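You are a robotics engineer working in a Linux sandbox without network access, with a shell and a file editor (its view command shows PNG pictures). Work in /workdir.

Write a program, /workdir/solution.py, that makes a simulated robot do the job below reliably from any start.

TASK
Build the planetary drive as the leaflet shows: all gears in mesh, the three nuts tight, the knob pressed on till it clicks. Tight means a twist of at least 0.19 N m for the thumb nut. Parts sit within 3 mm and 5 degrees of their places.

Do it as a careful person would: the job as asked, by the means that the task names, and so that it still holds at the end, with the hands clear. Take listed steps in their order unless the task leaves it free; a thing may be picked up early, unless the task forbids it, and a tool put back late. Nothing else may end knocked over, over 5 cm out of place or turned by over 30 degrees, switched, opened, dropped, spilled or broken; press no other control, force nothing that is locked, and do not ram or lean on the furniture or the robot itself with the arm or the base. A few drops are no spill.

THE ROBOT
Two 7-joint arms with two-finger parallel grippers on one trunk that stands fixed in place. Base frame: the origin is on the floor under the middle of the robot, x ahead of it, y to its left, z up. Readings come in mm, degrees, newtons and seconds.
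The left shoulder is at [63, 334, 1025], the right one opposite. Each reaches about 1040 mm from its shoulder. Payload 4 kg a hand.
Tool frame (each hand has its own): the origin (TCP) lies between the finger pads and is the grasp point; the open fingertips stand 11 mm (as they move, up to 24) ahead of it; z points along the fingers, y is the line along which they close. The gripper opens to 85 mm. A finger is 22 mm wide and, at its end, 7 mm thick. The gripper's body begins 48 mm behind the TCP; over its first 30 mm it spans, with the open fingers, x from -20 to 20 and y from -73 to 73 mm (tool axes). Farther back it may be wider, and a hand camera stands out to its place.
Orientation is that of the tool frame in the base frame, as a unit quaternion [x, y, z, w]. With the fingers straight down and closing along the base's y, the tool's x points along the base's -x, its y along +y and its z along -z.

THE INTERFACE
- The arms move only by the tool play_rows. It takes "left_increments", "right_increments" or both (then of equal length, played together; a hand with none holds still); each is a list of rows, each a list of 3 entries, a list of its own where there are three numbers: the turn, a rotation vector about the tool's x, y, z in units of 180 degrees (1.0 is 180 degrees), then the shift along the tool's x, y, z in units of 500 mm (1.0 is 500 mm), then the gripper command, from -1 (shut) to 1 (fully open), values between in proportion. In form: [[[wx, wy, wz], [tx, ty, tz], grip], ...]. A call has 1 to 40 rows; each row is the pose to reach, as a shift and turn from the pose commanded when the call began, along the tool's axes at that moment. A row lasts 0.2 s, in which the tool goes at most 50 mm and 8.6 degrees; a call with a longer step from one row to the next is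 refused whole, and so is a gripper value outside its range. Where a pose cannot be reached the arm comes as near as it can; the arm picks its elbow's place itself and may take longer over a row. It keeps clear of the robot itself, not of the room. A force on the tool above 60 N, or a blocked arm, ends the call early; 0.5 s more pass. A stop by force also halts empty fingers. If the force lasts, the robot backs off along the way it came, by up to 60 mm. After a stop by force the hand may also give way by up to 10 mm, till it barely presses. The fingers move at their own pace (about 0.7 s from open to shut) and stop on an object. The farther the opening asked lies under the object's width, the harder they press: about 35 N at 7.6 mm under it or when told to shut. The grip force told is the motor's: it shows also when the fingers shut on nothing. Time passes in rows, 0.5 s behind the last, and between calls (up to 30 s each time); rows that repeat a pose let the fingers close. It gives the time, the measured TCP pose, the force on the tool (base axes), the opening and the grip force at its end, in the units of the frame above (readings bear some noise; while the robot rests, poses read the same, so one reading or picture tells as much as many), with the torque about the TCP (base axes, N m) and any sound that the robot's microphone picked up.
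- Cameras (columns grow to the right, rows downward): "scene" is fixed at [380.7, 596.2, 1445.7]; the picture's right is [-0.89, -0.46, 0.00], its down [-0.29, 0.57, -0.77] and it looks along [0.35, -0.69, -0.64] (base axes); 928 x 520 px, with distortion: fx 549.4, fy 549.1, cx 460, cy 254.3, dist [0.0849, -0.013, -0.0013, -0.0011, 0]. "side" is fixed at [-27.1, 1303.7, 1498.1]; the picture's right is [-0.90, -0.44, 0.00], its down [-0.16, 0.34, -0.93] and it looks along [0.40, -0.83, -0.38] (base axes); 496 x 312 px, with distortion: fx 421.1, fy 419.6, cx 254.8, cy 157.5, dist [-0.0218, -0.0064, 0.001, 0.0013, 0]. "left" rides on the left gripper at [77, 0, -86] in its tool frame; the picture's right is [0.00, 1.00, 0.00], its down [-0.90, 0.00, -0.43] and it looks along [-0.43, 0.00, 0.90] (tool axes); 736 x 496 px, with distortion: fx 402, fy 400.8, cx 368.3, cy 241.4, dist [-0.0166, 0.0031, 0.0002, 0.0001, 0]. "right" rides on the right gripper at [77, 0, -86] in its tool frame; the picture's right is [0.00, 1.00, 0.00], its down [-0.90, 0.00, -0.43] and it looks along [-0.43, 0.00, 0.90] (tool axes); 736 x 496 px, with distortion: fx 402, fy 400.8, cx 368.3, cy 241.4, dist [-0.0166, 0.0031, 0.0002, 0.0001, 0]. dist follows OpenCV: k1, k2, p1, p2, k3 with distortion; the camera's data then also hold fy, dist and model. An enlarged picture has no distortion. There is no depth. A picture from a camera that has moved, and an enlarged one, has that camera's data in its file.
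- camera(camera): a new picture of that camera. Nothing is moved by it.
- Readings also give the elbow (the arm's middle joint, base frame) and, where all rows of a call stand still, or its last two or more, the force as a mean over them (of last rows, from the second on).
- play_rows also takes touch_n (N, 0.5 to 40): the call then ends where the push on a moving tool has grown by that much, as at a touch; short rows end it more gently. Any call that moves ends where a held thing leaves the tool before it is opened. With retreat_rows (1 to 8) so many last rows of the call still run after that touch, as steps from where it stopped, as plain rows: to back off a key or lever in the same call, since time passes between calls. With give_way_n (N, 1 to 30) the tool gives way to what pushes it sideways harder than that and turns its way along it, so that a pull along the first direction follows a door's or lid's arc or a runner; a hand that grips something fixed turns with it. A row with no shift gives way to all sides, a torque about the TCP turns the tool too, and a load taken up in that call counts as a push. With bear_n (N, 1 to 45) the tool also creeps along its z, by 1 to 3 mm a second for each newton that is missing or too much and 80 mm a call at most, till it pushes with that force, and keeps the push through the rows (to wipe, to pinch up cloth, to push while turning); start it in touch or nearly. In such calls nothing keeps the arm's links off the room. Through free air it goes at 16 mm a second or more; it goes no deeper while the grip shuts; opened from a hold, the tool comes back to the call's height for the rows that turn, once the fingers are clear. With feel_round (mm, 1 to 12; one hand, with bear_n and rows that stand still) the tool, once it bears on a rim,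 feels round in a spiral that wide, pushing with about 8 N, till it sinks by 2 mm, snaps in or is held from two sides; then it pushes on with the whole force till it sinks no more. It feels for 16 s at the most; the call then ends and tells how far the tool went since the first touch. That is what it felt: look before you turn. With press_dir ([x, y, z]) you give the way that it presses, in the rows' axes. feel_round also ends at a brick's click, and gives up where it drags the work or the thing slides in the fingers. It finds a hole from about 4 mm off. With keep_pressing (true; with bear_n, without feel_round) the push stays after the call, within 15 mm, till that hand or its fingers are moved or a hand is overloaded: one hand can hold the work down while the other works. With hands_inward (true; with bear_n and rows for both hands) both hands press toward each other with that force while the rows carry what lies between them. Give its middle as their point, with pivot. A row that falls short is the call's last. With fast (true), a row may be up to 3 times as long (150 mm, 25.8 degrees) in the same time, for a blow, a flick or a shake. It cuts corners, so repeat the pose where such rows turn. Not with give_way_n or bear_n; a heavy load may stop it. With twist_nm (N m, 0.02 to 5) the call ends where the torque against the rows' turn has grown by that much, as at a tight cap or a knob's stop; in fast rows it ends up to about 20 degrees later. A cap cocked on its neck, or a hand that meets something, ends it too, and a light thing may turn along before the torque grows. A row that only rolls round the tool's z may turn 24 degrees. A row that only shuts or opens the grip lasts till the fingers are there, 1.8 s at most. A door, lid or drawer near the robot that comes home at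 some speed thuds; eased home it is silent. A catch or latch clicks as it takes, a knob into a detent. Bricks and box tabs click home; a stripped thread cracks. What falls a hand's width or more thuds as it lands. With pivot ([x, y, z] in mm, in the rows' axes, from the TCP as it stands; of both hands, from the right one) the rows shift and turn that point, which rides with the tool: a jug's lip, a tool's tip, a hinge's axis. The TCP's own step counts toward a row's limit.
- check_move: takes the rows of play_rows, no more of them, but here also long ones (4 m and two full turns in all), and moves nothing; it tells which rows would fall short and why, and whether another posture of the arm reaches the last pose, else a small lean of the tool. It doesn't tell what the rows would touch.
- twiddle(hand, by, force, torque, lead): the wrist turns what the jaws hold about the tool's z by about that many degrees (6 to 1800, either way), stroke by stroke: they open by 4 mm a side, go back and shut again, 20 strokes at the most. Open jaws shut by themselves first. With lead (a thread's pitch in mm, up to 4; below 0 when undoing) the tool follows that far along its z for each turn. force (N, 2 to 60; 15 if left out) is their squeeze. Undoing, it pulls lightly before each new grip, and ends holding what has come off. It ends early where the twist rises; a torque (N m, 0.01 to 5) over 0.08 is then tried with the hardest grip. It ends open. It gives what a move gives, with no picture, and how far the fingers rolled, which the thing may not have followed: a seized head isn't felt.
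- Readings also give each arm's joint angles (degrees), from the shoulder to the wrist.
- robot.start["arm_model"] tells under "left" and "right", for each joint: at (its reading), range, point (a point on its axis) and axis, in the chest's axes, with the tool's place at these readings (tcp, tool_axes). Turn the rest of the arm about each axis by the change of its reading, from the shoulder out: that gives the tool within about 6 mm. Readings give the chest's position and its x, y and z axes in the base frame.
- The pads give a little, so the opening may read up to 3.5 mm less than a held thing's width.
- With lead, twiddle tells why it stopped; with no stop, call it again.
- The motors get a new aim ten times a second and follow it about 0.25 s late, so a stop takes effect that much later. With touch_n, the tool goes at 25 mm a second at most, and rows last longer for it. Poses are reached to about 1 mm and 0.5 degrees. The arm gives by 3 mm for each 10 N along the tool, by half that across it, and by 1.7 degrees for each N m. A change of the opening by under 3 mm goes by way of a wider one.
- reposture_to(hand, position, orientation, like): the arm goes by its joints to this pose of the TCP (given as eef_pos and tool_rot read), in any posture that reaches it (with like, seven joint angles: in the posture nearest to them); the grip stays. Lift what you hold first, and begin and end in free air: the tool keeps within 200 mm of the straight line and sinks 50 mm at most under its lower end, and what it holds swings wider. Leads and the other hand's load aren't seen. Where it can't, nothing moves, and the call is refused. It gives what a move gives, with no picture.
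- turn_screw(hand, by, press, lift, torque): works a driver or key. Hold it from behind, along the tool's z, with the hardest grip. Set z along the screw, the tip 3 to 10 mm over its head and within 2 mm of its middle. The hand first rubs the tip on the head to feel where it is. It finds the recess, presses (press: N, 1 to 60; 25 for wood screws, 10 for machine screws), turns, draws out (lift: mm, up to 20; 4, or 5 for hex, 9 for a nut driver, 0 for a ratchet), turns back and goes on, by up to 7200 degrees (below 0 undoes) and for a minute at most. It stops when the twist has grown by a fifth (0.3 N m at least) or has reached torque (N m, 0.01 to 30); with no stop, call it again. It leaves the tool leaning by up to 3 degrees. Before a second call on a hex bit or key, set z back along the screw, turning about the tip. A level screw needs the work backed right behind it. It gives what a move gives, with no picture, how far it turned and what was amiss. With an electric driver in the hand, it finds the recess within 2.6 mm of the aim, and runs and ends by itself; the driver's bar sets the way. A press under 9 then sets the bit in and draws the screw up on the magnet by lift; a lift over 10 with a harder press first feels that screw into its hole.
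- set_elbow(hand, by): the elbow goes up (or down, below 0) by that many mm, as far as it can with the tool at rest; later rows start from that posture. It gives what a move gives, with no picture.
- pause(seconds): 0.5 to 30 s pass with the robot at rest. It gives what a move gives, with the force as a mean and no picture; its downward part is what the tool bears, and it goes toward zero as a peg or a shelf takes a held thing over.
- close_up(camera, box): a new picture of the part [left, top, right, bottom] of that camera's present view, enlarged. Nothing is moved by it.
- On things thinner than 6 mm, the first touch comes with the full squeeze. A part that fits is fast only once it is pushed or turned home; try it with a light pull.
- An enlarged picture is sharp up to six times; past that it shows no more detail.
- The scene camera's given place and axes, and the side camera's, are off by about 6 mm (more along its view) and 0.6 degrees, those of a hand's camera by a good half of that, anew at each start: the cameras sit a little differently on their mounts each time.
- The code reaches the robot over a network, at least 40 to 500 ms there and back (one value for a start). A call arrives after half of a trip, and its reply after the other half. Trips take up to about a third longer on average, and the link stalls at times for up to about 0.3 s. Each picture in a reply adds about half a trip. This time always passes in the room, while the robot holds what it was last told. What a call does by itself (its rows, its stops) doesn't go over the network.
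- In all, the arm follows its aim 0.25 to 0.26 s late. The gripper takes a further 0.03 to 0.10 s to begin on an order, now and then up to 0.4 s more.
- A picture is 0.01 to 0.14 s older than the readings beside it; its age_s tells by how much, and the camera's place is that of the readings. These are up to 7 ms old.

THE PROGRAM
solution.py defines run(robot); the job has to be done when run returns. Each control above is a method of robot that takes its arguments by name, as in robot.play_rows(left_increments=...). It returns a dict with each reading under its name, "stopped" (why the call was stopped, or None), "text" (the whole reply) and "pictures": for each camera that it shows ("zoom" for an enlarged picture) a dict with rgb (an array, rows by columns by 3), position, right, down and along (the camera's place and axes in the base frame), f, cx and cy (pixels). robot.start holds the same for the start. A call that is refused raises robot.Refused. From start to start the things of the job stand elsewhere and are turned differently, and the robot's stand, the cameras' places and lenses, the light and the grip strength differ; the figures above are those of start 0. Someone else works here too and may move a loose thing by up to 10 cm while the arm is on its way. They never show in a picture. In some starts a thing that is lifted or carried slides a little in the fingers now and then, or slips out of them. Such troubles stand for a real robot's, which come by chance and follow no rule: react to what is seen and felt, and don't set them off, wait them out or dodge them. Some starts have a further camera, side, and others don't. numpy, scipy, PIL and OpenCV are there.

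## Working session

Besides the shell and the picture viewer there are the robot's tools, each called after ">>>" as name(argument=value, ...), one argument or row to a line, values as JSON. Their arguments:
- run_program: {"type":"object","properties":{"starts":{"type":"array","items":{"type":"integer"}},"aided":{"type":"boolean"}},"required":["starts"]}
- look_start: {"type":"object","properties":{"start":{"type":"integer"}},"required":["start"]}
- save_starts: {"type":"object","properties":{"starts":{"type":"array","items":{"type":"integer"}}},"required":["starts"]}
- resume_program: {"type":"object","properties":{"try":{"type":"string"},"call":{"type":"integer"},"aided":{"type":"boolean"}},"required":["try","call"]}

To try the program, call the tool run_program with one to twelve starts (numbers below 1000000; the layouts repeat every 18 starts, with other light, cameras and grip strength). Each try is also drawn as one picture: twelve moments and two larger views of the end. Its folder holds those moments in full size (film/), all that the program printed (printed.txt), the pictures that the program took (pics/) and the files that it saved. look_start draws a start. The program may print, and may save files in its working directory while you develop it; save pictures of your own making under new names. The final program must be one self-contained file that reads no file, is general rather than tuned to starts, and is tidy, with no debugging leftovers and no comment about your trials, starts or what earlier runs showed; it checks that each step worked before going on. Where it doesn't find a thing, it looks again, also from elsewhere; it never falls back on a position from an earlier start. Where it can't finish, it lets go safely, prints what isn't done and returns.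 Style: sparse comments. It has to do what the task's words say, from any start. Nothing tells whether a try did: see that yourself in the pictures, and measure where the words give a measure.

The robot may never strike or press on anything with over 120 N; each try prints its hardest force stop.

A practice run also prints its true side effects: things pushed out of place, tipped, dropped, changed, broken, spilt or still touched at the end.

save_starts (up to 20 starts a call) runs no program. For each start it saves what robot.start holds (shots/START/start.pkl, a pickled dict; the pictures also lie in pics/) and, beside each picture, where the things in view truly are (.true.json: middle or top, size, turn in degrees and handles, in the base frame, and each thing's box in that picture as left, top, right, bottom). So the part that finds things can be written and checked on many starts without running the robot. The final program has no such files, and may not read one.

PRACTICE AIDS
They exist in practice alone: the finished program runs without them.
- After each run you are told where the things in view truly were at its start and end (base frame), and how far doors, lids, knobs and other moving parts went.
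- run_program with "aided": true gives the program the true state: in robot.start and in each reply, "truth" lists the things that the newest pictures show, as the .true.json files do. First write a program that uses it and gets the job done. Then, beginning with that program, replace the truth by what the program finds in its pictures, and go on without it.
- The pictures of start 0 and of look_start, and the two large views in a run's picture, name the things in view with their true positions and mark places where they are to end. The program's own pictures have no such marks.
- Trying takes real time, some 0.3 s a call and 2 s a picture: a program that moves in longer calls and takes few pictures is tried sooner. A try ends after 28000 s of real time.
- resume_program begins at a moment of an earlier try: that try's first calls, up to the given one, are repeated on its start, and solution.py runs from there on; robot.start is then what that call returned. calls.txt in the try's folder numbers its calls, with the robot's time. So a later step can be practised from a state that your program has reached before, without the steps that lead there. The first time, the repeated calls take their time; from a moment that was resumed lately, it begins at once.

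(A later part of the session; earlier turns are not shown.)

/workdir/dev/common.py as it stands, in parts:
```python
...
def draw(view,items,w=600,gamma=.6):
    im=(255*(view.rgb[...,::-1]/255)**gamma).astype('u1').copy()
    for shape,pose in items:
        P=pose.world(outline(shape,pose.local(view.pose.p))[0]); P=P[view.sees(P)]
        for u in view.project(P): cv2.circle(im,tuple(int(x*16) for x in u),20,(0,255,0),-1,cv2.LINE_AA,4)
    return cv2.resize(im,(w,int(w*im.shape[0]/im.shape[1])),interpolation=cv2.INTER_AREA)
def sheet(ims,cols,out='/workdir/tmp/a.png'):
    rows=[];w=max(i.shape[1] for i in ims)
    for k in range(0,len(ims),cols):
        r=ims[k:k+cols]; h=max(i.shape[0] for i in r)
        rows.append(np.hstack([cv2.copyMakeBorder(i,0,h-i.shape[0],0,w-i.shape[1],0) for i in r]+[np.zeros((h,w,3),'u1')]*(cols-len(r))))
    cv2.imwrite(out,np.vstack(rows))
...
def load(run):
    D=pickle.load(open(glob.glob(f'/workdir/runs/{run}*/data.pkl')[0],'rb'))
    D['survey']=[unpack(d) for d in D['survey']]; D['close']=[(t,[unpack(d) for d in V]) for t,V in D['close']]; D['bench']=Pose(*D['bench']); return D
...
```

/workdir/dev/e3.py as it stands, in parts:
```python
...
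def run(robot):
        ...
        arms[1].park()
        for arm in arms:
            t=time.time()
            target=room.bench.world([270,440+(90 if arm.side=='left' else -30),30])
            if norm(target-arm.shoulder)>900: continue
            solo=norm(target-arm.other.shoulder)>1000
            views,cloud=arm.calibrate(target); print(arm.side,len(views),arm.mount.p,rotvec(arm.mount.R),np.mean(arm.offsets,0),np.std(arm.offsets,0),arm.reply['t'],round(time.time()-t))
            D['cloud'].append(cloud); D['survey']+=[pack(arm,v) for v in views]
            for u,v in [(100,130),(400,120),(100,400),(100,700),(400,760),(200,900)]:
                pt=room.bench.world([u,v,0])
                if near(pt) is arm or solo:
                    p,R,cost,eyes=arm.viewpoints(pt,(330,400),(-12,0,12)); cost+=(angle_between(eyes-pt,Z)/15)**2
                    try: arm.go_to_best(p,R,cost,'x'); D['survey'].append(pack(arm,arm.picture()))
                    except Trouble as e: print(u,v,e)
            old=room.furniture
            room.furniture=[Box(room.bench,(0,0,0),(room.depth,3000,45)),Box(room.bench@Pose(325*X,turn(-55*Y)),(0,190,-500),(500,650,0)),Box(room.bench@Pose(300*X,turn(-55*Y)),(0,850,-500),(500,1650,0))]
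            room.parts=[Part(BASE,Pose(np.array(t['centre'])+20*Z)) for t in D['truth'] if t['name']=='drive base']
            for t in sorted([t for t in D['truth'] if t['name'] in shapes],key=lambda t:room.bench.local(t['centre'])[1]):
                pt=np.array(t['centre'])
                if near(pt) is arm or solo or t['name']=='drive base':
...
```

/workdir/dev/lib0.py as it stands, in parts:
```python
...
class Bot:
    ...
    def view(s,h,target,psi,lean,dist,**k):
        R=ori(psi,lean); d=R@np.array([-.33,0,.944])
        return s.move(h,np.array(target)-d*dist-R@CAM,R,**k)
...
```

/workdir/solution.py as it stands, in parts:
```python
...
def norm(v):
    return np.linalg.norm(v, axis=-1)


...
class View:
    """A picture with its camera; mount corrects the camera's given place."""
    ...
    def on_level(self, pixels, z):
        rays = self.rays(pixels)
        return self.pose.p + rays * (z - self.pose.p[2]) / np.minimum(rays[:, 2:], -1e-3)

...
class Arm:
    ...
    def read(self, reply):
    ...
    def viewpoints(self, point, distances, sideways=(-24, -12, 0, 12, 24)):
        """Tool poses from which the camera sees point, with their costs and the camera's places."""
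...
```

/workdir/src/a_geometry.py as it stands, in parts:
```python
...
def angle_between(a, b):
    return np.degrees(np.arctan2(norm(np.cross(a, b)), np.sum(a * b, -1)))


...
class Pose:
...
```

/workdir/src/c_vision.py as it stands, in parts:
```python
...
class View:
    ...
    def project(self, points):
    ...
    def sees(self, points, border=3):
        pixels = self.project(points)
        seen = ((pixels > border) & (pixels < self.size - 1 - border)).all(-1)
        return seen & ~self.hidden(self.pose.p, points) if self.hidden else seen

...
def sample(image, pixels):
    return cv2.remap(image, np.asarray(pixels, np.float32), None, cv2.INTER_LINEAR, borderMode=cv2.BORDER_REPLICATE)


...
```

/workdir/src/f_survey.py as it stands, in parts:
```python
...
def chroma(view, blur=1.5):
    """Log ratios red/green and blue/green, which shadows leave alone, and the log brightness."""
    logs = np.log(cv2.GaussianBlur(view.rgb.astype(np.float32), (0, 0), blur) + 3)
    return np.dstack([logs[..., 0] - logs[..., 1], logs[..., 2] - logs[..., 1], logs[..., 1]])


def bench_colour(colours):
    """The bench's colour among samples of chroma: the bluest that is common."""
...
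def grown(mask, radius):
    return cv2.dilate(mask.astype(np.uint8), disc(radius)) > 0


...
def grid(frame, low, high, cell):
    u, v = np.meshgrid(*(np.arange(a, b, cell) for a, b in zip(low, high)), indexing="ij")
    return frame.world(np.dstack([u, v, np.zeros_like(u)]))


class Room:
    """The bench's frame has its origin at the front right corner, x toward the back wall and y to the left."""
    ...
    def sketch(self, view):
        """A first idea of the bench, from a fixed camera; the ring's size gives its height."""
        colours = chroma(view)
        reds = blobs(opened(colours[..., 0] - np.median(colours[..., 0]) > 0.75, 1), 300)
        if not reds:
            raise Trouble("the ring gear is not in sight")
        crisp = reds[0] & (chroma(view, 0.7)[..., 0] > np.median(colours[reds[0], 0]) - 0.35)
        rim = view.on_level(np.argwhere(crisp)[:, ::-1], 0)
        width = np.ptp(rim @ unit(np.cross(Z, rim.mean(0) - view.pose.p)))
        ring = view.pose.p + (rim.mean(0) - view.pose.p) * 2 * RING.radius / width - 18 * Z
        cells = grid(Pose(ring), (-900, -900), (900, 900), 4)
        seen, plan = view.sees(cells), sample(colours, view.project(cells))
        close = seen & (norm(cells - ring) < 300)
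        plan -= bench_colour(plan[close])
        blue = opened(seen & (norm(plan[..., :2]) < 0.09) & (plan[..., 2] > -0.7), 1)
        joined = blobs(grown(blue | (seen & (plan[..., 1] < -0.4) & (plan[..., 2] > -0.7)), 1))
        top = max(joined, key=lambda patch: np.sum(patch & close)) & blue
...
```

View /workdir/tmp/a.png

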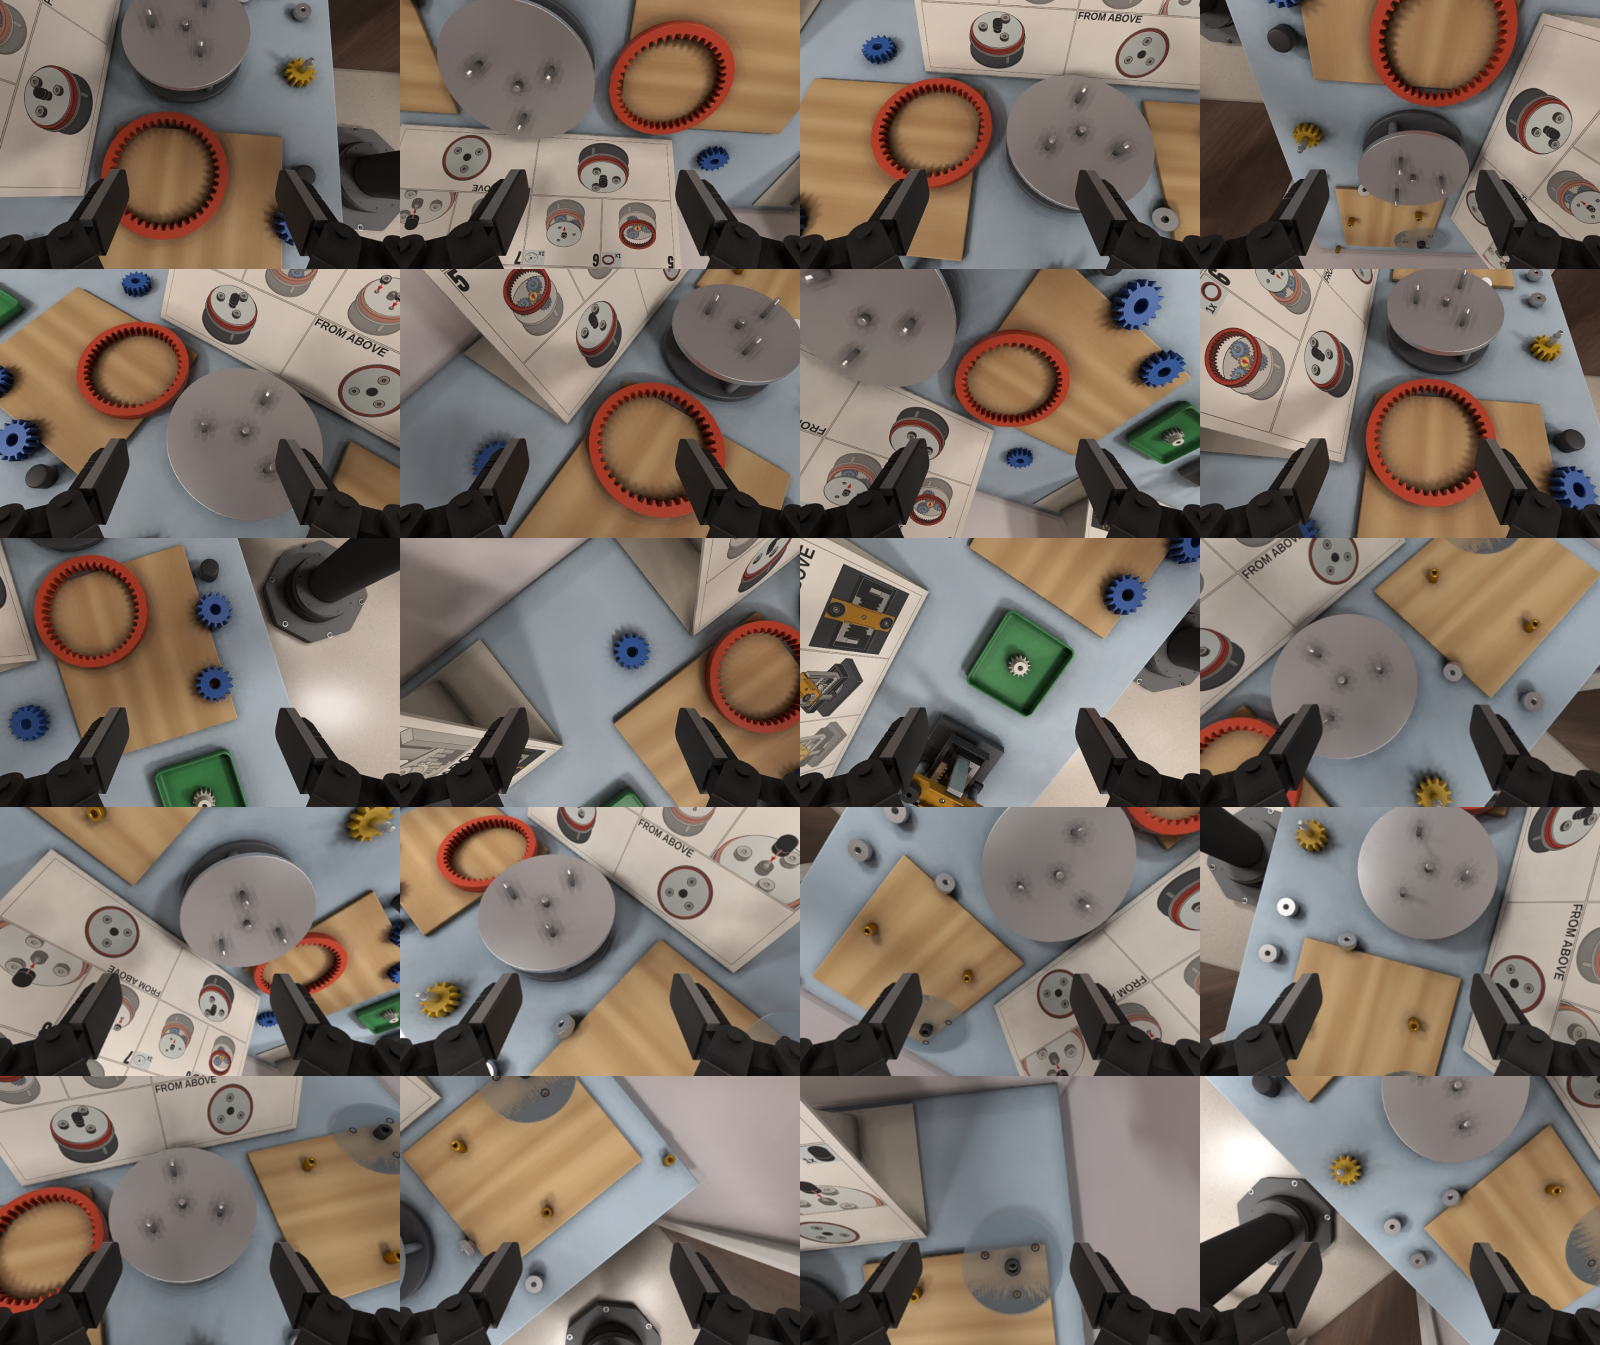

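```bash
cd /workdir && python3 - <<'EOF'
import re
f='src/f_survey.py'; s=open(f).read()
s=s.replace("""        crisp = reds[0] & (chroma(view, 0.7)[..., 0] > np.median(colours[reds[0], 0]) - 0.35)
        rim = view.on_level(np.argwhere(crisp)[:, ::-1], 0)
""","""        rim = view.on_level(np.argwhere(~grown(~reds[0], 1))[:, ::-1], 0)
""")
open(f,'w').write(s)
f='dev/e3.py'; s=open(f).read()
s=s.replace("[(100,130),(400,120),(100,400),(100,700),(400,760),(200,900)]","[(100,130),(400,120),(230,200),(100,400),(100,650),(400,760),(150,860)]").replace("arm.viewpoints(pt,(330,400),(-12,0,12))","arm.viewpoints(pt,(420,350),(-12,0,12)); cost+=(420-norm(eyes-pt))/50")
open(f,'w').write(s)
EOF
cat dev/an5.py; cat > dev/an5.py <<'EOF'
exec(open('/workdir/dev/common.py').read())
for s in range(18):
    st=pickle.load(open(f'/workdir/shots/{s}/start.pkl','rb')); r=Room(); r.sketch(View(st['pictures']['scene'])); print(s,r.bench.p,round(r.bench.yaw),round(r.depth))
EOF
python3 dev/an5.py; cat src/*.py dev/e3.py > solution.py
```

```text
exec(open('/workdir/dev/common.py').read()+open('/workdir/dev/truth.py').read())
for s in range(18):
    d=pickle.load(open(f'shots/{s}/start.pkl','rb')); v=View(d['pictures']['scene'])
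    r=Room(); ring=r.sketch(v); T=truth_of(s); g=lambda n:np.array([t['centre'] for t in T if t['name']==n][0])
    P=r.bench.local([t['centre'] for t in T if t['name'] in('brass bush','planet gear','thumb nut','hand knob','sun gear')])
    print(s,ring-g('ring gear')+15*Z,r.bench.p,round(r.bench.yaw),round(r.depth),r.bench.local(g('drive base'))[:2].round(),P.min(0)[:2].round(),P.max(0)[:2].round())
0 [ 522.17 -558.94  700.44] 0 548
1 [ 509.83 -573.77  705.75] 0 540
2 [ 506.87 -522.39  678.02] 0 544
3 [ 515.52 -576.21  711.84] 0 552
4 [737.13  56.08 706.41] 45 552
5 [ 517.8  -552.61  718.73] 0 548
6 [ 515.75 -532.67  713.81] 0 560
7 [ 518.4  -516.62  694.73] 0 542
8 [ 505.62 -567.53  716.47] 0 544
9 [ 516.62 -650.46  708.58] 0 546
10 [760.03 -56.9  711.37] 44 545
11 [ 515.63 -642.13  712.38] 0 544
12 [ 513.64 -503.22  713.46] 0 556
13 [ 523.44 -543.38  710.14] 0 564
14 [ 502.39 -584.36  711.56] 0 515
15 [ 511.71 -521.33  687.92] 0 540
16 [ 514.37 -564.64  705.18] 0 552
17 [ 508.73 -585.9   715.05] 0 544
```

```bash
cd /workdir && sed -i 's/np.argwhere(~grown(~reds\[0\], 1))/np.argwhere(grown(reds[0], 1))/' src/f_survey.py && python3 dev/an5.py; cat src/*.py dev/e3.py > solution.py
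```

```text
0 [ 515.52 -509.85  731.91] 0 524
1 [ 520.63 -522.18  740.1 ] 0 512
2 [ 523.36 -451.43  737.29] 0 512
3 [ 502.62 -526.08  740.57] 0 532
4 [692.61  77.71 742.42] 45 532
5 [ 511.57 -507.62  744.76] 0 524
6 [ 508.98 -484.84  745.65] 0 532
7 [ 514.04 -469.82  723.07] 0 524
8 [ 497.97 -524.13  746.79] 0 524
9 [ 508.07 -607.32  744.56] 0 524
10 [725.23 -32.52 738.69] 44 527
11 [ 509.64 -584.8   746.94] 0 520
12 [ 503.29 -462.27  738.93] 0 536
13 [ 509.8  -503.31  736.61] 0 544
14 [ 513.98 -515.68  759.16] 0 500
15 [ 525.09 -467.76  745.5 ] 0 508
16 [ 500.7  -518.59  735.59] 0 532
17 [ 509.02 -537.15  748.55] 0 520
```

>>> run_program(
  starts=[0,2,4,5,9,10,11,8],
  aided=true,
)

```text
start 0: the program ran to its end; ended at 196 s after 117 calls; force stops 0; side effects: none; picture: runs/012_start0/film.png
truly, at the start (base frame, mm): drive base middle [721.0, -102.0, 783.0], turned -83.0 degrees; brass bush middle [656.0, -514.0, 746.0], turned -176.0 degrees; planet gear middle [600.0, 239.0, 755.0], turned 155.0 degrees; brass bush middle [566.0, -261.0, 748.0], turned 59.0 degrees; planet gear middle [578.0, -40.0, 747.0], turned -94.0 degrees; brass bush middle [535.0, -207.0, 748.0], turned -119.0 degrees; planet gear middle [880.0, 164.0, 747.0], turned 167.0 degrees; sun gear middle [528.0, -470.0, 762.0], turned -45.0 degrees; ring gear middle [723.0, 95.0, 755.0], turned -86.0 degrees; gear cover middle [759.0, -443.0, 756.0], turned -73.0 degrees; thumb nut middle [696.0, -319.0, 755.0], turned -129.0 degrees; thumb nut middle [566.0, -149.0, 747.0], turned -112.0 degrees; thumb nut middle [561.0, -304.0, 747.0], turned -90.0 degrees; hand knob middle [583.0, 144.0, 758.0], turned 143.0 degrees; sun gear board middle [706.0,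 -369.0, 744.0], turned -90.0 degrees; ring gear board middle [692.0, 140.0, 744.0], turned -86.0 degrees
truly, at the end (base frame, mm): drive base middle [721.0, -102.0, 783.0], turned -83.0 degrees; brass bush middle [656.0, -514.0, 746.0], turned -176.0 degrees; planet gear middle [600.0, 239.0, 755.0], turned 155.0 degrees; brass bush middle [566.0, -261.0, 748.0], turned 59.0 degrees; planet gear middle [578.0, -40.0, 747.0], turned -94.0 degrees; brass bush middle [535.0, -207.0, 748.0], turned -119.0 degrees; planet gear middle [880.0, 164.0, 747.0], turned 167.0 degrees; sun gear middle [528.0, -470.0, 762.0], turned -45.0 degrees; ring gear middle [723.0, 95.0, 755.0], turned -86.0 degrees; gear cover middle [759.0, -443.0, 756.0], turned -73.0 degrees; thumb nut middle [696.0, -319.0, 755.0], turned -129.0 degrees; thumb nut middle [566.0, -149.0, 747.0], turned -112.0 degrees; thumb nut middle [561.0, -304.0, 747.0], turned -90.0 degrees; hand knob middle [583.0, 144.0, 758.0], turned 143.0 degrees; knurled nut middle [636.0, 550.0, 830.0], turned -90.0 degrees; rack jaw middle [670.0, 540.0, 817.0], turned 90.0 degrees
left 8 [ 0.26  1.52 -6.94] [-0.14 -0.05 -0.09] [-0.68  0.09  1.4 ] [0.15 0.44 0.28] 53.4 40
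done 91.6 []
right 6 [ 1.39  0.35 -4.6 ] [-0.15  0.05  0.27] [-0.04  0.01  0.93] [0.21 0.27 0.2 ] 127.7 23
done 193.0 []

start 2: the program ran to its end; ended at 175 s after 113 calls; force stops 0; side effects: none; picture: runs/012_start2/film.png
truly, at the start (base frame, mm): drive base middle [736.0, -73.0, 783.0], turned -94.0 degrees; brass bush middle [612.0, -47.0, 748.0], turned -34.0 degrees; planet gear middle [892.0, 279.0, 747.0], turned -166.0 degrees; brass bush middle [569.0, -130.0, 748.0], turned 167.0 degrees; planet gear middle [743.0, 295.0, 755.0], turned -112.0 degrees; brass bush middle [553.0, -241.0, 748.0], turned -53.0 degrees; planet gear middle [572.0, 270.0, 753.0], turned 52.0 degrees; sun gear middle [597.0, 12.0, 762.0], turned -37.0 degrees; ring gear middle [719.0, 147.0, 755.0], turned -91.0 degrees; gear cover middle [730.0, -391.0, 756.0], turned -177.0 degrees; thumb nut middle [569.0, -338.0, 747.0], turned 77.0 degrees; thumb nut middle [634.0, -221.0, 755.0], turned -102.0 degrees; thumb nut middle [683.0, -256.0, 755.0], turned -7.0 degrees; hand knob middle [563.0, 116.0, 753.0], turned -73.0 degrees; ring gear board middle [692.0, 195.0, 744.0], turned -91.0 degrees; sun gear board middle [707.0, -305.0, 744.0], turned -90.0 degrees
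truly, at the end (base frame, mm): drive base middle [736.0, -73.0, 783.0], turned -94.0 degrees; brass bush middle [612.0, -47.0, 748.0], turned -34.0 degrees; planet gear middle [892.0, 279.0, 747.0], turned -166.0 degrees; brass bush middle [569.0, -130.0, 748.0], turned 167.0 degrees; planet gear middle [743.0, 295.0, 755.0], turned -112.0 degrees; brass bush middle [553.0, -241.0, 748.0], turned -53.0 degrees; planet gear middle [572.0, 270.0, 753.0], turned 52.0 degrees; sun gear middle [597.0, 12.0, 762.0], turned -37.0 degrees; ring gear middle [719.0, 147.0, 755.0], turned -91.0 degrees; gear cover middle [730.0, -391.0, 756.0], turned -177.0 degrees; thumb nut middle [569.0, -338.0, 747.0], turned 77.0 degrees; thumb nut middle [634.0, -221.0, 755.0], turned -102.0 degrees; thumb nut middle [683.0, -256.0, 755.0], turned -7.0 degrees; hand knob middle [563.0, 116.0, 753.0], turned -73.0 degrees; knurled nut middle [636.0, 600.0, 830.0], turned -90.0 degrees; rack jaw middle [670.0, 590.0, 817.0], turned 90.0 degrees
left 7 [-2.58  1.16 -1.01] [-0.02 -0.22 -0.01] [-0.04  0.64  1.34] [0.25 0.19 0.17] 28.3 25
done 80.1 []
right 6 [-0.56  2.99  8.82] [-0.02  0.01  0.54] [0.01 0.09 0.9 ] [0.17 0.23 0.18] 121.2 28
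done 172.0 []

start 4: the program ran to its end; ended at 150 s after 92 calls; force stops 0; side effects: none; picture: runs/012_start4/film.png
truly, at the start (base frame, mm): drive base middle [561.0, 552.0, 783.0], turned -43.0 degrees; brass bush middle [813.0, 221.0, 748.0], turned 88.0 degrees; planet gear middle [147.0, 732.0, 747.0], turned -151.0 degrees; brass bush middle [557.0, 379.0, 756.0], turned -68.0 degrees; planet gear middle [477.0, 942.0, 747.0], turned -91.0 degrees; brass bush middle [501.0, 450.0, 748.0], turned 169.0 degrees; planet gear middle [289.0, 895.0, 747.0], turned 129.0 degrees; sun gear middle [479.0, 392.0, 762.0], turned 20.0 degrees; ring gear middle [369.0, 634.0, 755.0], turned 137.0 degrees; gear cover middle [776.0, 333.0, 756.0], turned -47.0 degrees; thumb nut middle [439.0, 447.0, 747.0], turned -90.0 degrees; thumb nut middle [859.0, 441.0, 747.0], turned 25.0 degrees; thumb nut middle [704.0, 146.0, 747.0], turned 162.0 degrees; hand knob middle [284.0, 719.0, 758.0], turned 122.0 degrees; door middle [334.0, -334.0, 999.0], turned to 0.0 degrees (shut 0.0, open 100.0); ring gear board middle [369.0, 701.0, 744.0], turned -45.0 degrees
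truly, at the end (base frame, mm): drive base middle [561.0, 552.0, 783.0], turned -43.0 degrees; brass bush middle [813.0, 221.0, 748.0], turned 88.0 degrees; planet gear middle [147.0, 732.0, 747.0], turned -151.0 degrees; brass bush middle [557.0, 379.0, 756.0], turned -68.0 degrees; planet gear middle [477.0, 942.0, 747.0], turned -91.0 degrees; brass bush middle [501.0, 450.0, 748.0], turned 169.0 degrees; planet gear middle [289.0, 895.0, 747.0], turned 129.0 degrees; sun gear middle [479.0, 392.0, 762.0], turned 20.0 degrees; ring gear middle [369.0, 634.0, 755.0], turned 137.0 degrees; gear cover middle [776.0, 333.0, 756.0], turned -47.0 degrees; thumb nut middle [439.0, 447.0, 747.0], turned -90.0 degrees; thumb nut middle [859.0, 441.0, 747.0], turned 25.0 degrees; thumb nut middle [704.0, 146.0, 747.0], turned 162.0 degrees; hand knob middle [284.0, 719.0, 758.0], turned 122.0 degrees; door middle [334.0, -334.0, 999.0], turned to 0.0 degrees (shut 0.0, open 100.0); new pinion middle [189.0, 839.0, 754.0], turned -45.0 degrees
truly, parts that move: door turns from 0 (shut) to 100 (open) degrees: 0 at the start, 0 to 0 on the way, 0 at the end
left 8 [-1.4   1.72  4.46] [0.27 0.1  0.15] [ 0.04 -0.12  1.09] [0.29 0.18 0.12] 55.5 48
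done 146.7 []

start 5: the program ran to its end; ended at 222 s after 111 calls; force stops 0; side effects: none; picture: runs/012_start5/film.png
truly, at the start (base frame, mm): drive base middle [731.0, -94.0, 783.0], turned -89.0 degrees; brass bush middle [602.0, -108.0, 748.0], turned 54.0 degrees; planet gear middle [856.0, 256.0, 747.0], turned -52.0 degrees; brass bush middle [569.0, -315.0, 748.0], turned 92.0 degrees; planet gear middle [673.0, 249.0, 755.0], turned -90.0 degrees; brass bush middle [537.0, -373.0, 748.0], turned -18.0 degrees; planet gear middle [560.0, 257.0, 755.0], turned -148.0 degrees; sun gear middle [586.0, -204.0, 762.0], turned -21.0 degrees; ring gear middle [701.0, 104.0, 755.0], turned -90.0 degrees; gear cover middle [742.0, -410.0, 756.0], turned -90.0 degrees; thumb nut middle [590.0, -275.0, 750.0], turned 134.0 degrees; thumb nut middle [889.0, -376.0, 747.0], turned 6.0 degrees; thumb nut middle [674.0, -297.0, 755.0], turned 118.0 degrees; hand knob middle [615.0, -41.0, 750.0], turned 110.0 degrees; sun gear board middle [707.0, -355.0, 744.0], turned -90.0 degrees; ring gear board middle [673.0, 151.0, 744.0], turned -90.0 degrees
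truly, at the end (base frame, mm): drive base middle [731.0, -94.0, 783.0], turned -89.0 degrees; brass bush middle [602.0, -108.0, 748.0], turned 54.0 degrees; planet gear middle [856.0, 256.0, 747.0], turned -52.0 degrees; brass bush middle [569.0, -315.0, 748.0], turned 92.0 degrees; planet gear middle [673.0, 249.0, 755.0], turned -90.0 degrees; brass bush middle [537.0, -373.0, 748.0], turned -18.0 degrees; planet gear middle [560.0, 257.0, 755.0], turned -148.0 degrees; sun gear middle [586.0, -204.0, 762.0], turned -21.0 degrees; ring gear middle [701.0, 104.0, 755.0], turned -90.0 degrees; gear cover middle [742.0, -410.0, 756.0], turned -90.0 degrees; thumb nut middle [590.0, -275.0, 750.0], turned 134.0 degrees; thumb nut middle [889.0, -376.0, 747.0], turned 6.0 degrees; thumb nut middle [674.0, -297.0, 755.0], turned 118.0 degrees; hand knob middle [615.0, -41.0, 750.0], turned 110.0 degrees; knurled nut middle [636.0, 550.0, 830.0], turned -90.0 degrees; rack jaw middle [670.0, 540.0, 817.0], turned 90.0 degrees
left 6 [ 3.2   0.74 -2.53] [ 0.16  0.57 -0.3 ] [ 0.27 -0.37  1.41] [0.39 0.13 0.42] 32.7 29
done 86.2 []
right 6 [ 2.6  -0.28 -3.58] [ 0.09 -0.27 -0.3 ] [-0.01  0.12  1.06] [0.28 0.24 0.23] 122.6 26
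done 217.2 []

start 9: the program ran to its end; ended at 253 s after 125 calls; force stops 0; side effects: none; picture: runs/012_start9/film.png
truly, at the start (base frame, mm): drive base middle [660.0, -206.0, 783.0], turned 16.0 degrees; brass bush middle [837.0, -354.0, 746.0], turned -97.0 degrees; planet gear middle [956.0, 71.0, 747.0], turned 65.0 degrees; brass bush middle [562.0, -521.0, 748.0], turned -58.0 degrees; planet gear middle [552.0, 61.0, 747.0], turned 47.0 degrees; brass bush middle [721.0, -605.0, 748.0], turned -20.0 degrees; planet gear middle [581.0, -30.0, 752.0], turned 58.0 degrees; sun gear middle [661.0, -347.0, 770.0], turned -107.0 degrees; ring gear middle [735.0, -12.0, 755.0], turned -90.0 degrees; gear cover middle [742.0, -510.0, 756.0], turned -90.0 degrees; thumb nut middle [618.0, -453.0, 755.0], turned -60.0 degrees; thumb nut middle [548.0, -338.0, 747.0], turned -96.0 degrees; thumb nut middle [733.0, -365.0, 755.0], turned -179.0 degrees; hand knob middle [521.0, -198.0, 750.0], turned -149.0 degrees; sun gear board middle [707.0, -455.0, 744.0], turned -90.0 degrees; ring gear board middle [707.0, 35.0, 744.0], turned -90.0 degrees
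truly, at the end (base frame, mm): drive base middle [660.0, -206.0, 783.0], turned 16.0 degrees; brass bush middle [837.0, -354.0, 746.0], turned -97.0 degrees; planet gear middle [956.0, 71.0, 747.0], turned 65.0 degrees; brass bush middle [562.0, -521.0, 748.0], turned -58.0 degrees; planet gear middle [552.0, 61.0, 747.0], turned 47.0 degrees; brass bush middle [721.0, -605.0, 748.0], turned -20.0 degrees; planet gear middle [581.0, -30.0, 752.0], turned 58.0 degrees; sun gear middle [661.0, -347.0, 770.0], turned -107.0 degrees; ring gear middle [735.0, -12.0, 755.0], turned -90.0 degrees; gear cover middle [742.0, -510.0, 756.0], turned -90.0 degrees; thumb nut middle [618.0, -453.0, 755.0], turned -60.0 degrees; thumb nut middle [548.0, -338.0, 747.0], turned -96.0 degrees; thumb nut middle [733.0, -365.0, 755.0], turned -179.0 degrees; hand knob middle [521.0, -198.0, 750.0], turned -149.0 degrees; knurled nut middle [636.0, 450.0, 830.0], turned -90.0 degrees; shaft bracket middle [677.0, 450.0, 823.0], turned -90.0 degrees
truly, parts that move: door turns from 0 (shut) to 100 (open) degrees: 0 at the start, 0 to 0 on the way, 0 at the end
left 8 [ 0.45  3.09 -1.68] [-0.14  0.33  0.13] [ 0.22 -0.37  1.77] [0.31 0.25 0.69] 62.7 47
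done 103.9 []
right 6 [ 3.58 -0.41 -0.41] [-0.13 -0.15 -0.25] [-0.04  0.21  1.15] [0.18 0.27 0.16] 156.4 30
done 247.7 []

start 10: the program ran to its end; ended at 140 s after 90 calls; force stops 0; side effects: none; picture: runs/012_start10/film.png
truly, at the start (base frame, mm): drive base middle [595.0, 440.0, 783.0], turned -45.0 degrees; brass bush middle [706.0, 151.0, 756.0], turned 12.0 degrees; planet gear middle [351.0, 641.0, 755.0], turned 41.0 degrees; brass bush middle [526.0, 273.0, 748.0], turned -94.0 degrees; planet gear middle [528.0, 794.0, 747.0], turned 22.0 degrees; brass bush middle [728.0, 309.0, 756.0], turned -14.0 degrees; planet gear middle [480.0, 332.0, 747.0], turned 128.0 degrees; sun gear middle [760.0, 352.0, 770.0], turned -46.0 degrees; ring gear middle [447.0, 556.0, 755.0], turned -48.0 degrees; gear cover middle [870.0, 233.0, 756.0], turned 180.0 degrees; thumb nut middle [768.0, 73.0, 750.0], turned 8.0 degrees; thumb nut middle [662.0, 283.0, 755.0], turned 122.0 degrees; thumb nut middle [674.0, 222.0, 755.0], turned 14.0 degrees; hand knob middle [557.0, 313.0, 750.0], turned -166.0 degrees; ring gear board middle [395.0, 572.0, 744.0], turned -48.0 degrees; leaflet middle [743.0, 587.0, 873.0], turned -45.0 degrees
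truly, at the end (base frame, mm): drive base middle [595.0, 440.0, 783.0], turned -45.0 degrees; brass bush middle [706.0, 151.0, 756.0], turned 12.0 degrees; planet gear middle [351.0, 641.0, 755.0], turned 41.0 degrees; brass bush middle [526.0, 273.0, 748.0], turned -94.0 degrees; planet gear middle [528.0, 794.0, 747.0], turned 22.0 degrees; brass bush middle [728.0, 309.0, 756.0], turned -14.0 degrees; planet gear middle [480.0, 332.0, 747.0], turned 128.0 degrees; sun gear middle [760.0, 352.0, 770.0], turned -46.0 degrees; ring gear middle [447.0, 556.0, 755.0], turned -48.0 degrees; gear cover middle [870.0, 233.0, 756.0], turned 180.0 degrees; thumb nut middle [768.0, 73.0, 750.0], turned 8.0 degrees; thumb nut middle [662.0, 283.0, 755.0], turned 122.0 degrees; thumb nut middle [674.0, 222.0, 755.0], turned 14.0 degrees; hand knob middle [557.0, 313.0, 750.0], turned -166.0 degrees; knurled nut middle [61.0, 839.0, 830.0], turned -45.0 degrees; new pinion middle [224.0, 733.0, 754.0], turned -45.0 degrees
truly, parts that move: door turns from 0 (shut) to 100 (open) degrees: 0 at the start, 0 to 0 on the way, 0 at the end
left 6 [ 1.97  1.38 -5.15] [-0.06  0.05  0.28] [-0.22  0.63  1.3 ] [0.12 0.25 0.27] 37.1 26
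done 137.4 []

start 11: the program ran to its end; ended at 186 s after 111 calls; force stops 0; side effects: none; picture: runs/012_start11/film.png
truly, at the start (base frame, mm): drive base middle [686.0, -167.0, 783.0], turned 95.0 degrees; brass bush middle [567.0, -195.0, 748.0], turned 163.0 degrees; planet gear middle [718.0, 196.0, 755.0], turned 133.0 degrees; brass bush middle [883.0, -426.0, 748.0], turned 39.0 degrees; planet gear middle [954.0, 143.0, 747.0], turned 139.0 degrees; brass bush middle [603.0, -341.0, 756.0], turned -65.0 degrees; planet gear middle [555.0, -95.0, 747.0], turned -1.0 degrees; sun gear middle [784.0, -388.0, 770.0], turned 44.0 degrees; ring gear middle [731.0, 33.0, 755.0], turned -89.0 degrees; gear cover middle [743.0, -525.0, 756.0], turned 172.0 degrees; thumb nut middle [535.0, -502.0, 747.0], turned -170.0 degrees; thumb nut middle [605.0, -268.0, 752.0], turned 0.0 degrees; thumb nut middle [708.0, -313.0, 755.0], turned 171.0 degrees; hand knob middle [560.0, 246.0, 750.0], turned -62.0 degrees; ring gear board middle [702.0, 80.0, 744.0], turned -89.0 degrees; sun gear board middle [694.0, -420.0, 744.0], turned -95.0 degrees
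truly, at the end (base frame, mm): drive base middle [686.0, -167.0, 783.0], turned 95.0 degrees; brass bush middle [567.0, -195.0, 748.0], turned 163.0 degrees; planet gear middle [718.0, 196.0, 755.0], turned 133.0 degrees; brass bush middle [883.0, -426.0, 748.0], turned 39.0 degrees; planet gear middle [954.0, 143.0, 747.0], turned 139.0 degrees; brass bush middle [603.0, -341.0, 756.0], turned -65.0 degrees; planet gear middle [555.0, -95.0, 747.0], turned -1.0 degrees; sun gear middle [784.0, -388.0, 770.0], turned 44.0 degrees; ring gear middle [731.0, 33.0, 755.0], turned -89.0 degrees; gear cover middle [743.0, -525.0, 756.0], turned 172.0 degrees; thumb nut middle [535.0, -502.0, 747.0], turned -170.0 degrees; thumb nut middle [605.0, -268.0, 752.0], turned 0.0 degrees; thumb nut middle [708.0, -313.0, 755.0], turned 171.0 degrees; hand knob middle [560.0, 246.0, 750.0], turned -62.0 degrees; knurled nut middle [636.0, 500.0, 830.0], turned -90.0 degrees; sun gear board middle [694.0, -420.0, 744.0], turned -95.0 degrees
left 7 [2.32 1.15 5.62] [0.03 0.05 0.03] [0.46 0.18 1.29] [0.14 0.2  0.13] 49.5 41
done 85.4 []
right 6 [4.01 2.   0.42] [-0.1   0.16 -0.12] [0.05 0.02 1.02] [0.2  0.11 0.21] 120.9 25
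done 183.1 []

start 8: the program ran to its end; ended at 225 s after 111 calls; force stops 0; side effects: none; picture: runs/012_start8/film.png
truly, at the start (base frame, mm): drive base middle [733.0, -110.0, 783.0], turned -90.0 degrees; brass bush middle [616.0, -35.0, 748.0], turned 11.0 degrees; planet gear middle [567.0, 272.0, 754.0], turned -17.0 degrees; brass bush middle [569.0, -99.0, 748.0], turned -47.0 degrees; planet gear middle [564.0, 126.0, 755.0], turned -65.0 degrees; brass bush middle [552.0, -365.0, 748.0], turned -98.0 degrees; planet gear middle [640.0, 236.0, 755.0], turned -123.0 degrees; sun gear middle [556.0, -243.0, 762.0], turned -83.0 degrees; ring gear middle [691.0, 90.0, 755.0], turned -89.0 degrees; gear cover middle [758.0, -380.0, 756.0], turned 179.0 degrees; thumb nut middle [724.0, -500.0, 750.0], turned -103.0 degrees; thumb nut middle [605.0, -178.0, 747.0], turned -57.0 degrees; thumb nut middle [557.0, -307.0, 747.0], turned 46.0 degrees; hand knob middle [616.0, -81.0, 750.0], turned -46.0 degrees; ring gear board middle [663.0, 137.0, 744.0], turned -89.0 degrees; sun gear board middle [716.0, -360.0, 744.0], turned -91.0 degrees
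truly, at the end (base frame, mm): drive base middle [733.0, -110.0, 783.0], turned -90.0 degrees; brass bush middle [616.0, -35.0, 748.0], turned 11.0 degrees; planet gear middle [567.0, 272.0, 754.0], turned -17.0 degrees; planet gear middle [564.0, 126.0, 755.0], turned -65.0 degrees; brass bush middle [552.0, -365.0, 748.0], turned -98.0 degrees; planet gear middle [640.0, 236.0, 755.0], turned -123.0 degrees; sun gear middle [556.0, -243.0, 762.0], turned -83.0 degrees; ring gear middle [691.0, 90.0, 755.0], turned -89.0 degrees; gear cover middle [758.0, -380.0, 756.0], turned 179.0 degrees; thumb nut middle [724.0, -500.0, 750.0], turned -103.0 degrees; thumb nut middle [605.0, -178.0, 747.0], turned -57.0 degrees; thumb nut middle [557.0, -307.0, 747.0], turned 46.0 degrees; hand knob middle [616.0, -81.0, 750.0], turned -46.0 degrees; knurled nut middle [636.0, 550.0, 830.0], turned -90.0 degrees; rack jaw middle [670.0, 540.0, 817.0], turned 90.0 degrees; shaft bracket middle [677.0, 550.0, 823.0], turned -90.0 degrees
left 6 [-0.43  2.27  3.62] [0.   0.37 0.13] [-0.25  0.31  1.15] [0.15 0.25 0.33] 41.6 27
done 91.6 []
right 6 [-2.9   0.37 -2.35] [-0.23 -0.26 -0.06] [-0.04 -0.    0.59] [0.15 0.2  0.34] 130.7 27
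done 220.8 []
```

```bash
cd /workdir; ls -la runs/*/data.pkl
```

```text
-rw-r--r-- 1 agent agent 21950879 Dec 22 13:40 runs/005_start1/data.pkl
-rw-r--r-- 1 agent agent 20284350 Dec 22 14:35 runs/012_start0/data.pkl
-rw-r--r-- 1 agent agent 16577920 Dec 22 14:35 runs/012_start10/data.pkl
-rw-r--r-- 1 agent agent 20690602 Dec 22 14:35 runs/012_start11/data.pkl
-rw-r--r-- 1 agent agent 22090715 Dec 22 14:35 runs/012_start2/data.pkl
-rw-r--r-- 1 agent agent 17500103 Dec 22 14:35 runs/012_start4/data.pkl
-rw-r--r-- 1 agent agent 20899192 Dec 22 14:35 runs/012_start5/data.pkl
-rw-r--r-- 1 agent agent 20973882 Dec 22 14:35 runs/012_start8/data.pkl
-rw-r--r-- 1 agent agent 21460432 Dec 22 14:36 runs/012_start9/data.pkl
```

```bash
cd /workdir && cat > dev/an7.py <<'EOF'
exec(open('/workdir/dev/common.py').read())
ims=[]
for run in sys.argv[1:]:
    D=load(run); B=Pose(np.r_[D['bench'].p[:2],741.2+11],D['bench'].R)
    cells=grid(B,(-40,-60),(570,1050),1.5)
    F=[];C=[]
    for side in ('left','right'):
        V=[v for v in D['survey'] if v.side==side]
        if not V: continue
        S=[v.sees(cells)&(angle_between(v.pose.p-cells,Z)<50) for v in V]; P=[sample(chroma(v,1),v.project(cells)) for v in V]
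        allc=np.vstack([p[s][::20] for p,s in zip(P,S)]); b=bench_colour(allc); rel=allc-b
        w=rel[(rel[:,1]<-.45)&(rel[:,1]>-1)&(rel[:,0]<.7)&(rel[:,0]>.15)&(rel[:,2]>-.5)]; wood=np.median(w,0); k=norm(rel[:,:2])<.08
        print(run,side,b,wood,rel[k].std(0),w.std(0))
        for v,p,s in zip(V,P,S):
            p=p-b; d=np.minimum(norm(p[...,:2])/.1,norm((p-wood)[...,:2])/.3)
            F.append(np.where(s,d,np.nan)); C.append(np.where(s[...,None],sample(v.rgb,v.project(cells)),np.nan).astype('f4'))
    f=np.nanmin(F,0); c=np.nanmedian(C,0)
    ims+=[np.nan_to_num(c)[::-1,::-1,::-1].astype('u1'),cv2.applyColorMap((np.clip(np.nan_to_num(f)/2,0,1)*255).astype('u1'),cv2.COLORMAP_JET)[::-1,::-1]]
sheet(ims,2)
EOF
python3 dev/an7.py 005 012_start0 012_start9 012_start10 2>&1 | grep -v -i warn
```

```text
  f=np.nanmin(F,0); c=np.nanmedian(C,0)
  f=np.nanmin(F,0); c=np.nanmedian(C,0)
005 left [-0.04  0.03  4.9 ] [ 0.38 -0.75 -0.31] [0.02 0.01 0.33] [0.08 0.16 0.13]
005 right [-0.06  0.05  4.93] [ 0.3  -0.81 -0.19] [0.02 0.01 0.27] [0.03 0.14 0.15]
012_start0 left [-0.07  0.07  4.82] [ 0.37 -0.72 -0.32] [0.02 0.01 0.31] [0.04 0.17 0.1 ]
012_start0 right [-0.06  0.05  4.25] [ 0.34 -0.46 -0.19] [0.01 0.01 0.27] [0.02 0.06 0.11]
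012_start9 left [-0.04  0.04  4.96] [ 0.4  -0.79 -0.41] [0.02 0.01 0.28] [0.03 0.14 0.05]
012_start9 right [-0.08  0.04  4.8 ] [ 0.3  -0.72 -0.2 ] [0.01 0.01 0.24] [0.03 0.19 0.17]
012_start10 left [-0.06  0.03  4.84] [ 0.33 -0.73 -0.35] [0.01 0.01 0.27] [0.05 0.16 0.11]
```

View /workdir/tmp/a.png

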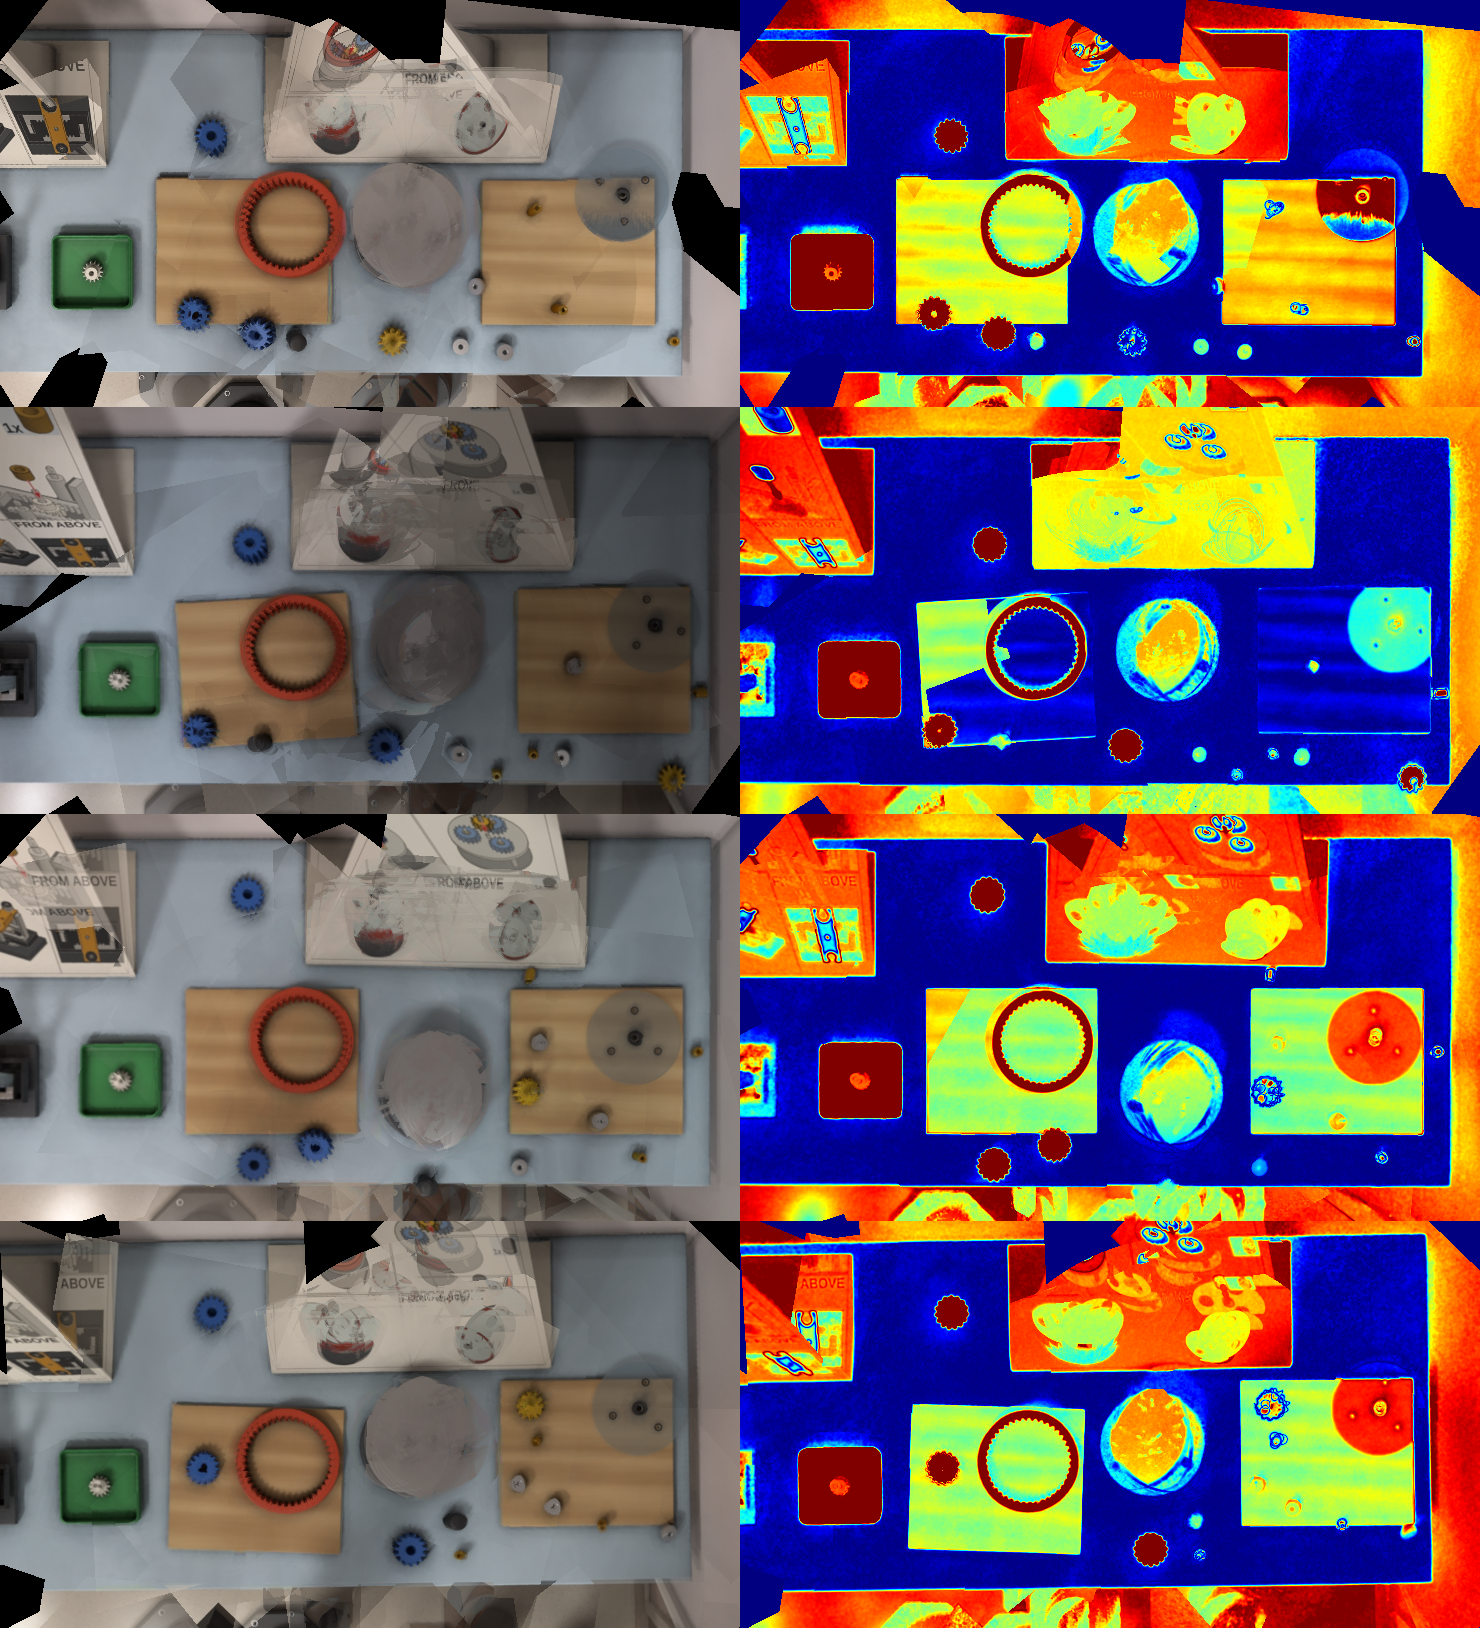

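```bash
cd /workdir && cat > dev/an8.py <<'EOF'
exec(open('/workdir/dev/common.py').read())
ims=[]
for run in ['005']+[f'012_start{s}/' for s in (0,2,4,5,8,9,10,11)]:
    D=load(run.rstrip('/') if run=='005' else run[:-1]+'')
    for t,V in D['close']:
        if t['tilt']>20 or (t['tilt']>3 and run=='005'):
            print(run,t['name'],t['centre'],t['tilt'],t['size'],t['foot_top_z'],len(V))
            ims+=[draw(v,[],390,.7) for v in V[:2]]
sheet(ims,4)
EOF
python3 dev/an8.py
```

```text
005 planet gear [584.0, 111.0, 753.0] 13 [50.0, 50.0, 15.0] [740.0, 766.0] 3
005 thumb nut [655.0, -218.0, 751.0] 48 [25.0, 25.0, 14.0] [734.0, 767.0] 3
012_start0/ brass bush [656.0, -514.0, 746.0] 90 [14.0, 14.0, 16.0] [737.0, 756.0] 3
012_start2/ hand knob [563.0, 116.0, 753.0] 98 [26.0, 26.0, 20.0] [733.0, 772.0] 3
012_start5/ thumb nut [590.0, -275.0, 750.0] 47 [25.0, 25.0, 14.0] [733.0, 768.0] 3
012_start8/ thumb nut [724.0, -500.0, 750.0] 32 [25.0, 25.0, 14.0] [735.0, 764.0] 3
012_start9/ brass bush [837.0, -354.0, 746.0] 90 [14.0, 14.0, 16.0] [737.0, 756.0] 3
012_start10/ thumb nut [768.0, 73.0, 750.0] 45 [25.0, 25.0, 14.0] [733.0, 767.0] 3
012_start11/ thumb nut [605.0, -268.0, 752.0] 90 [25.0, 25.0, 14.0] [737.0, 767.0] 3
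```

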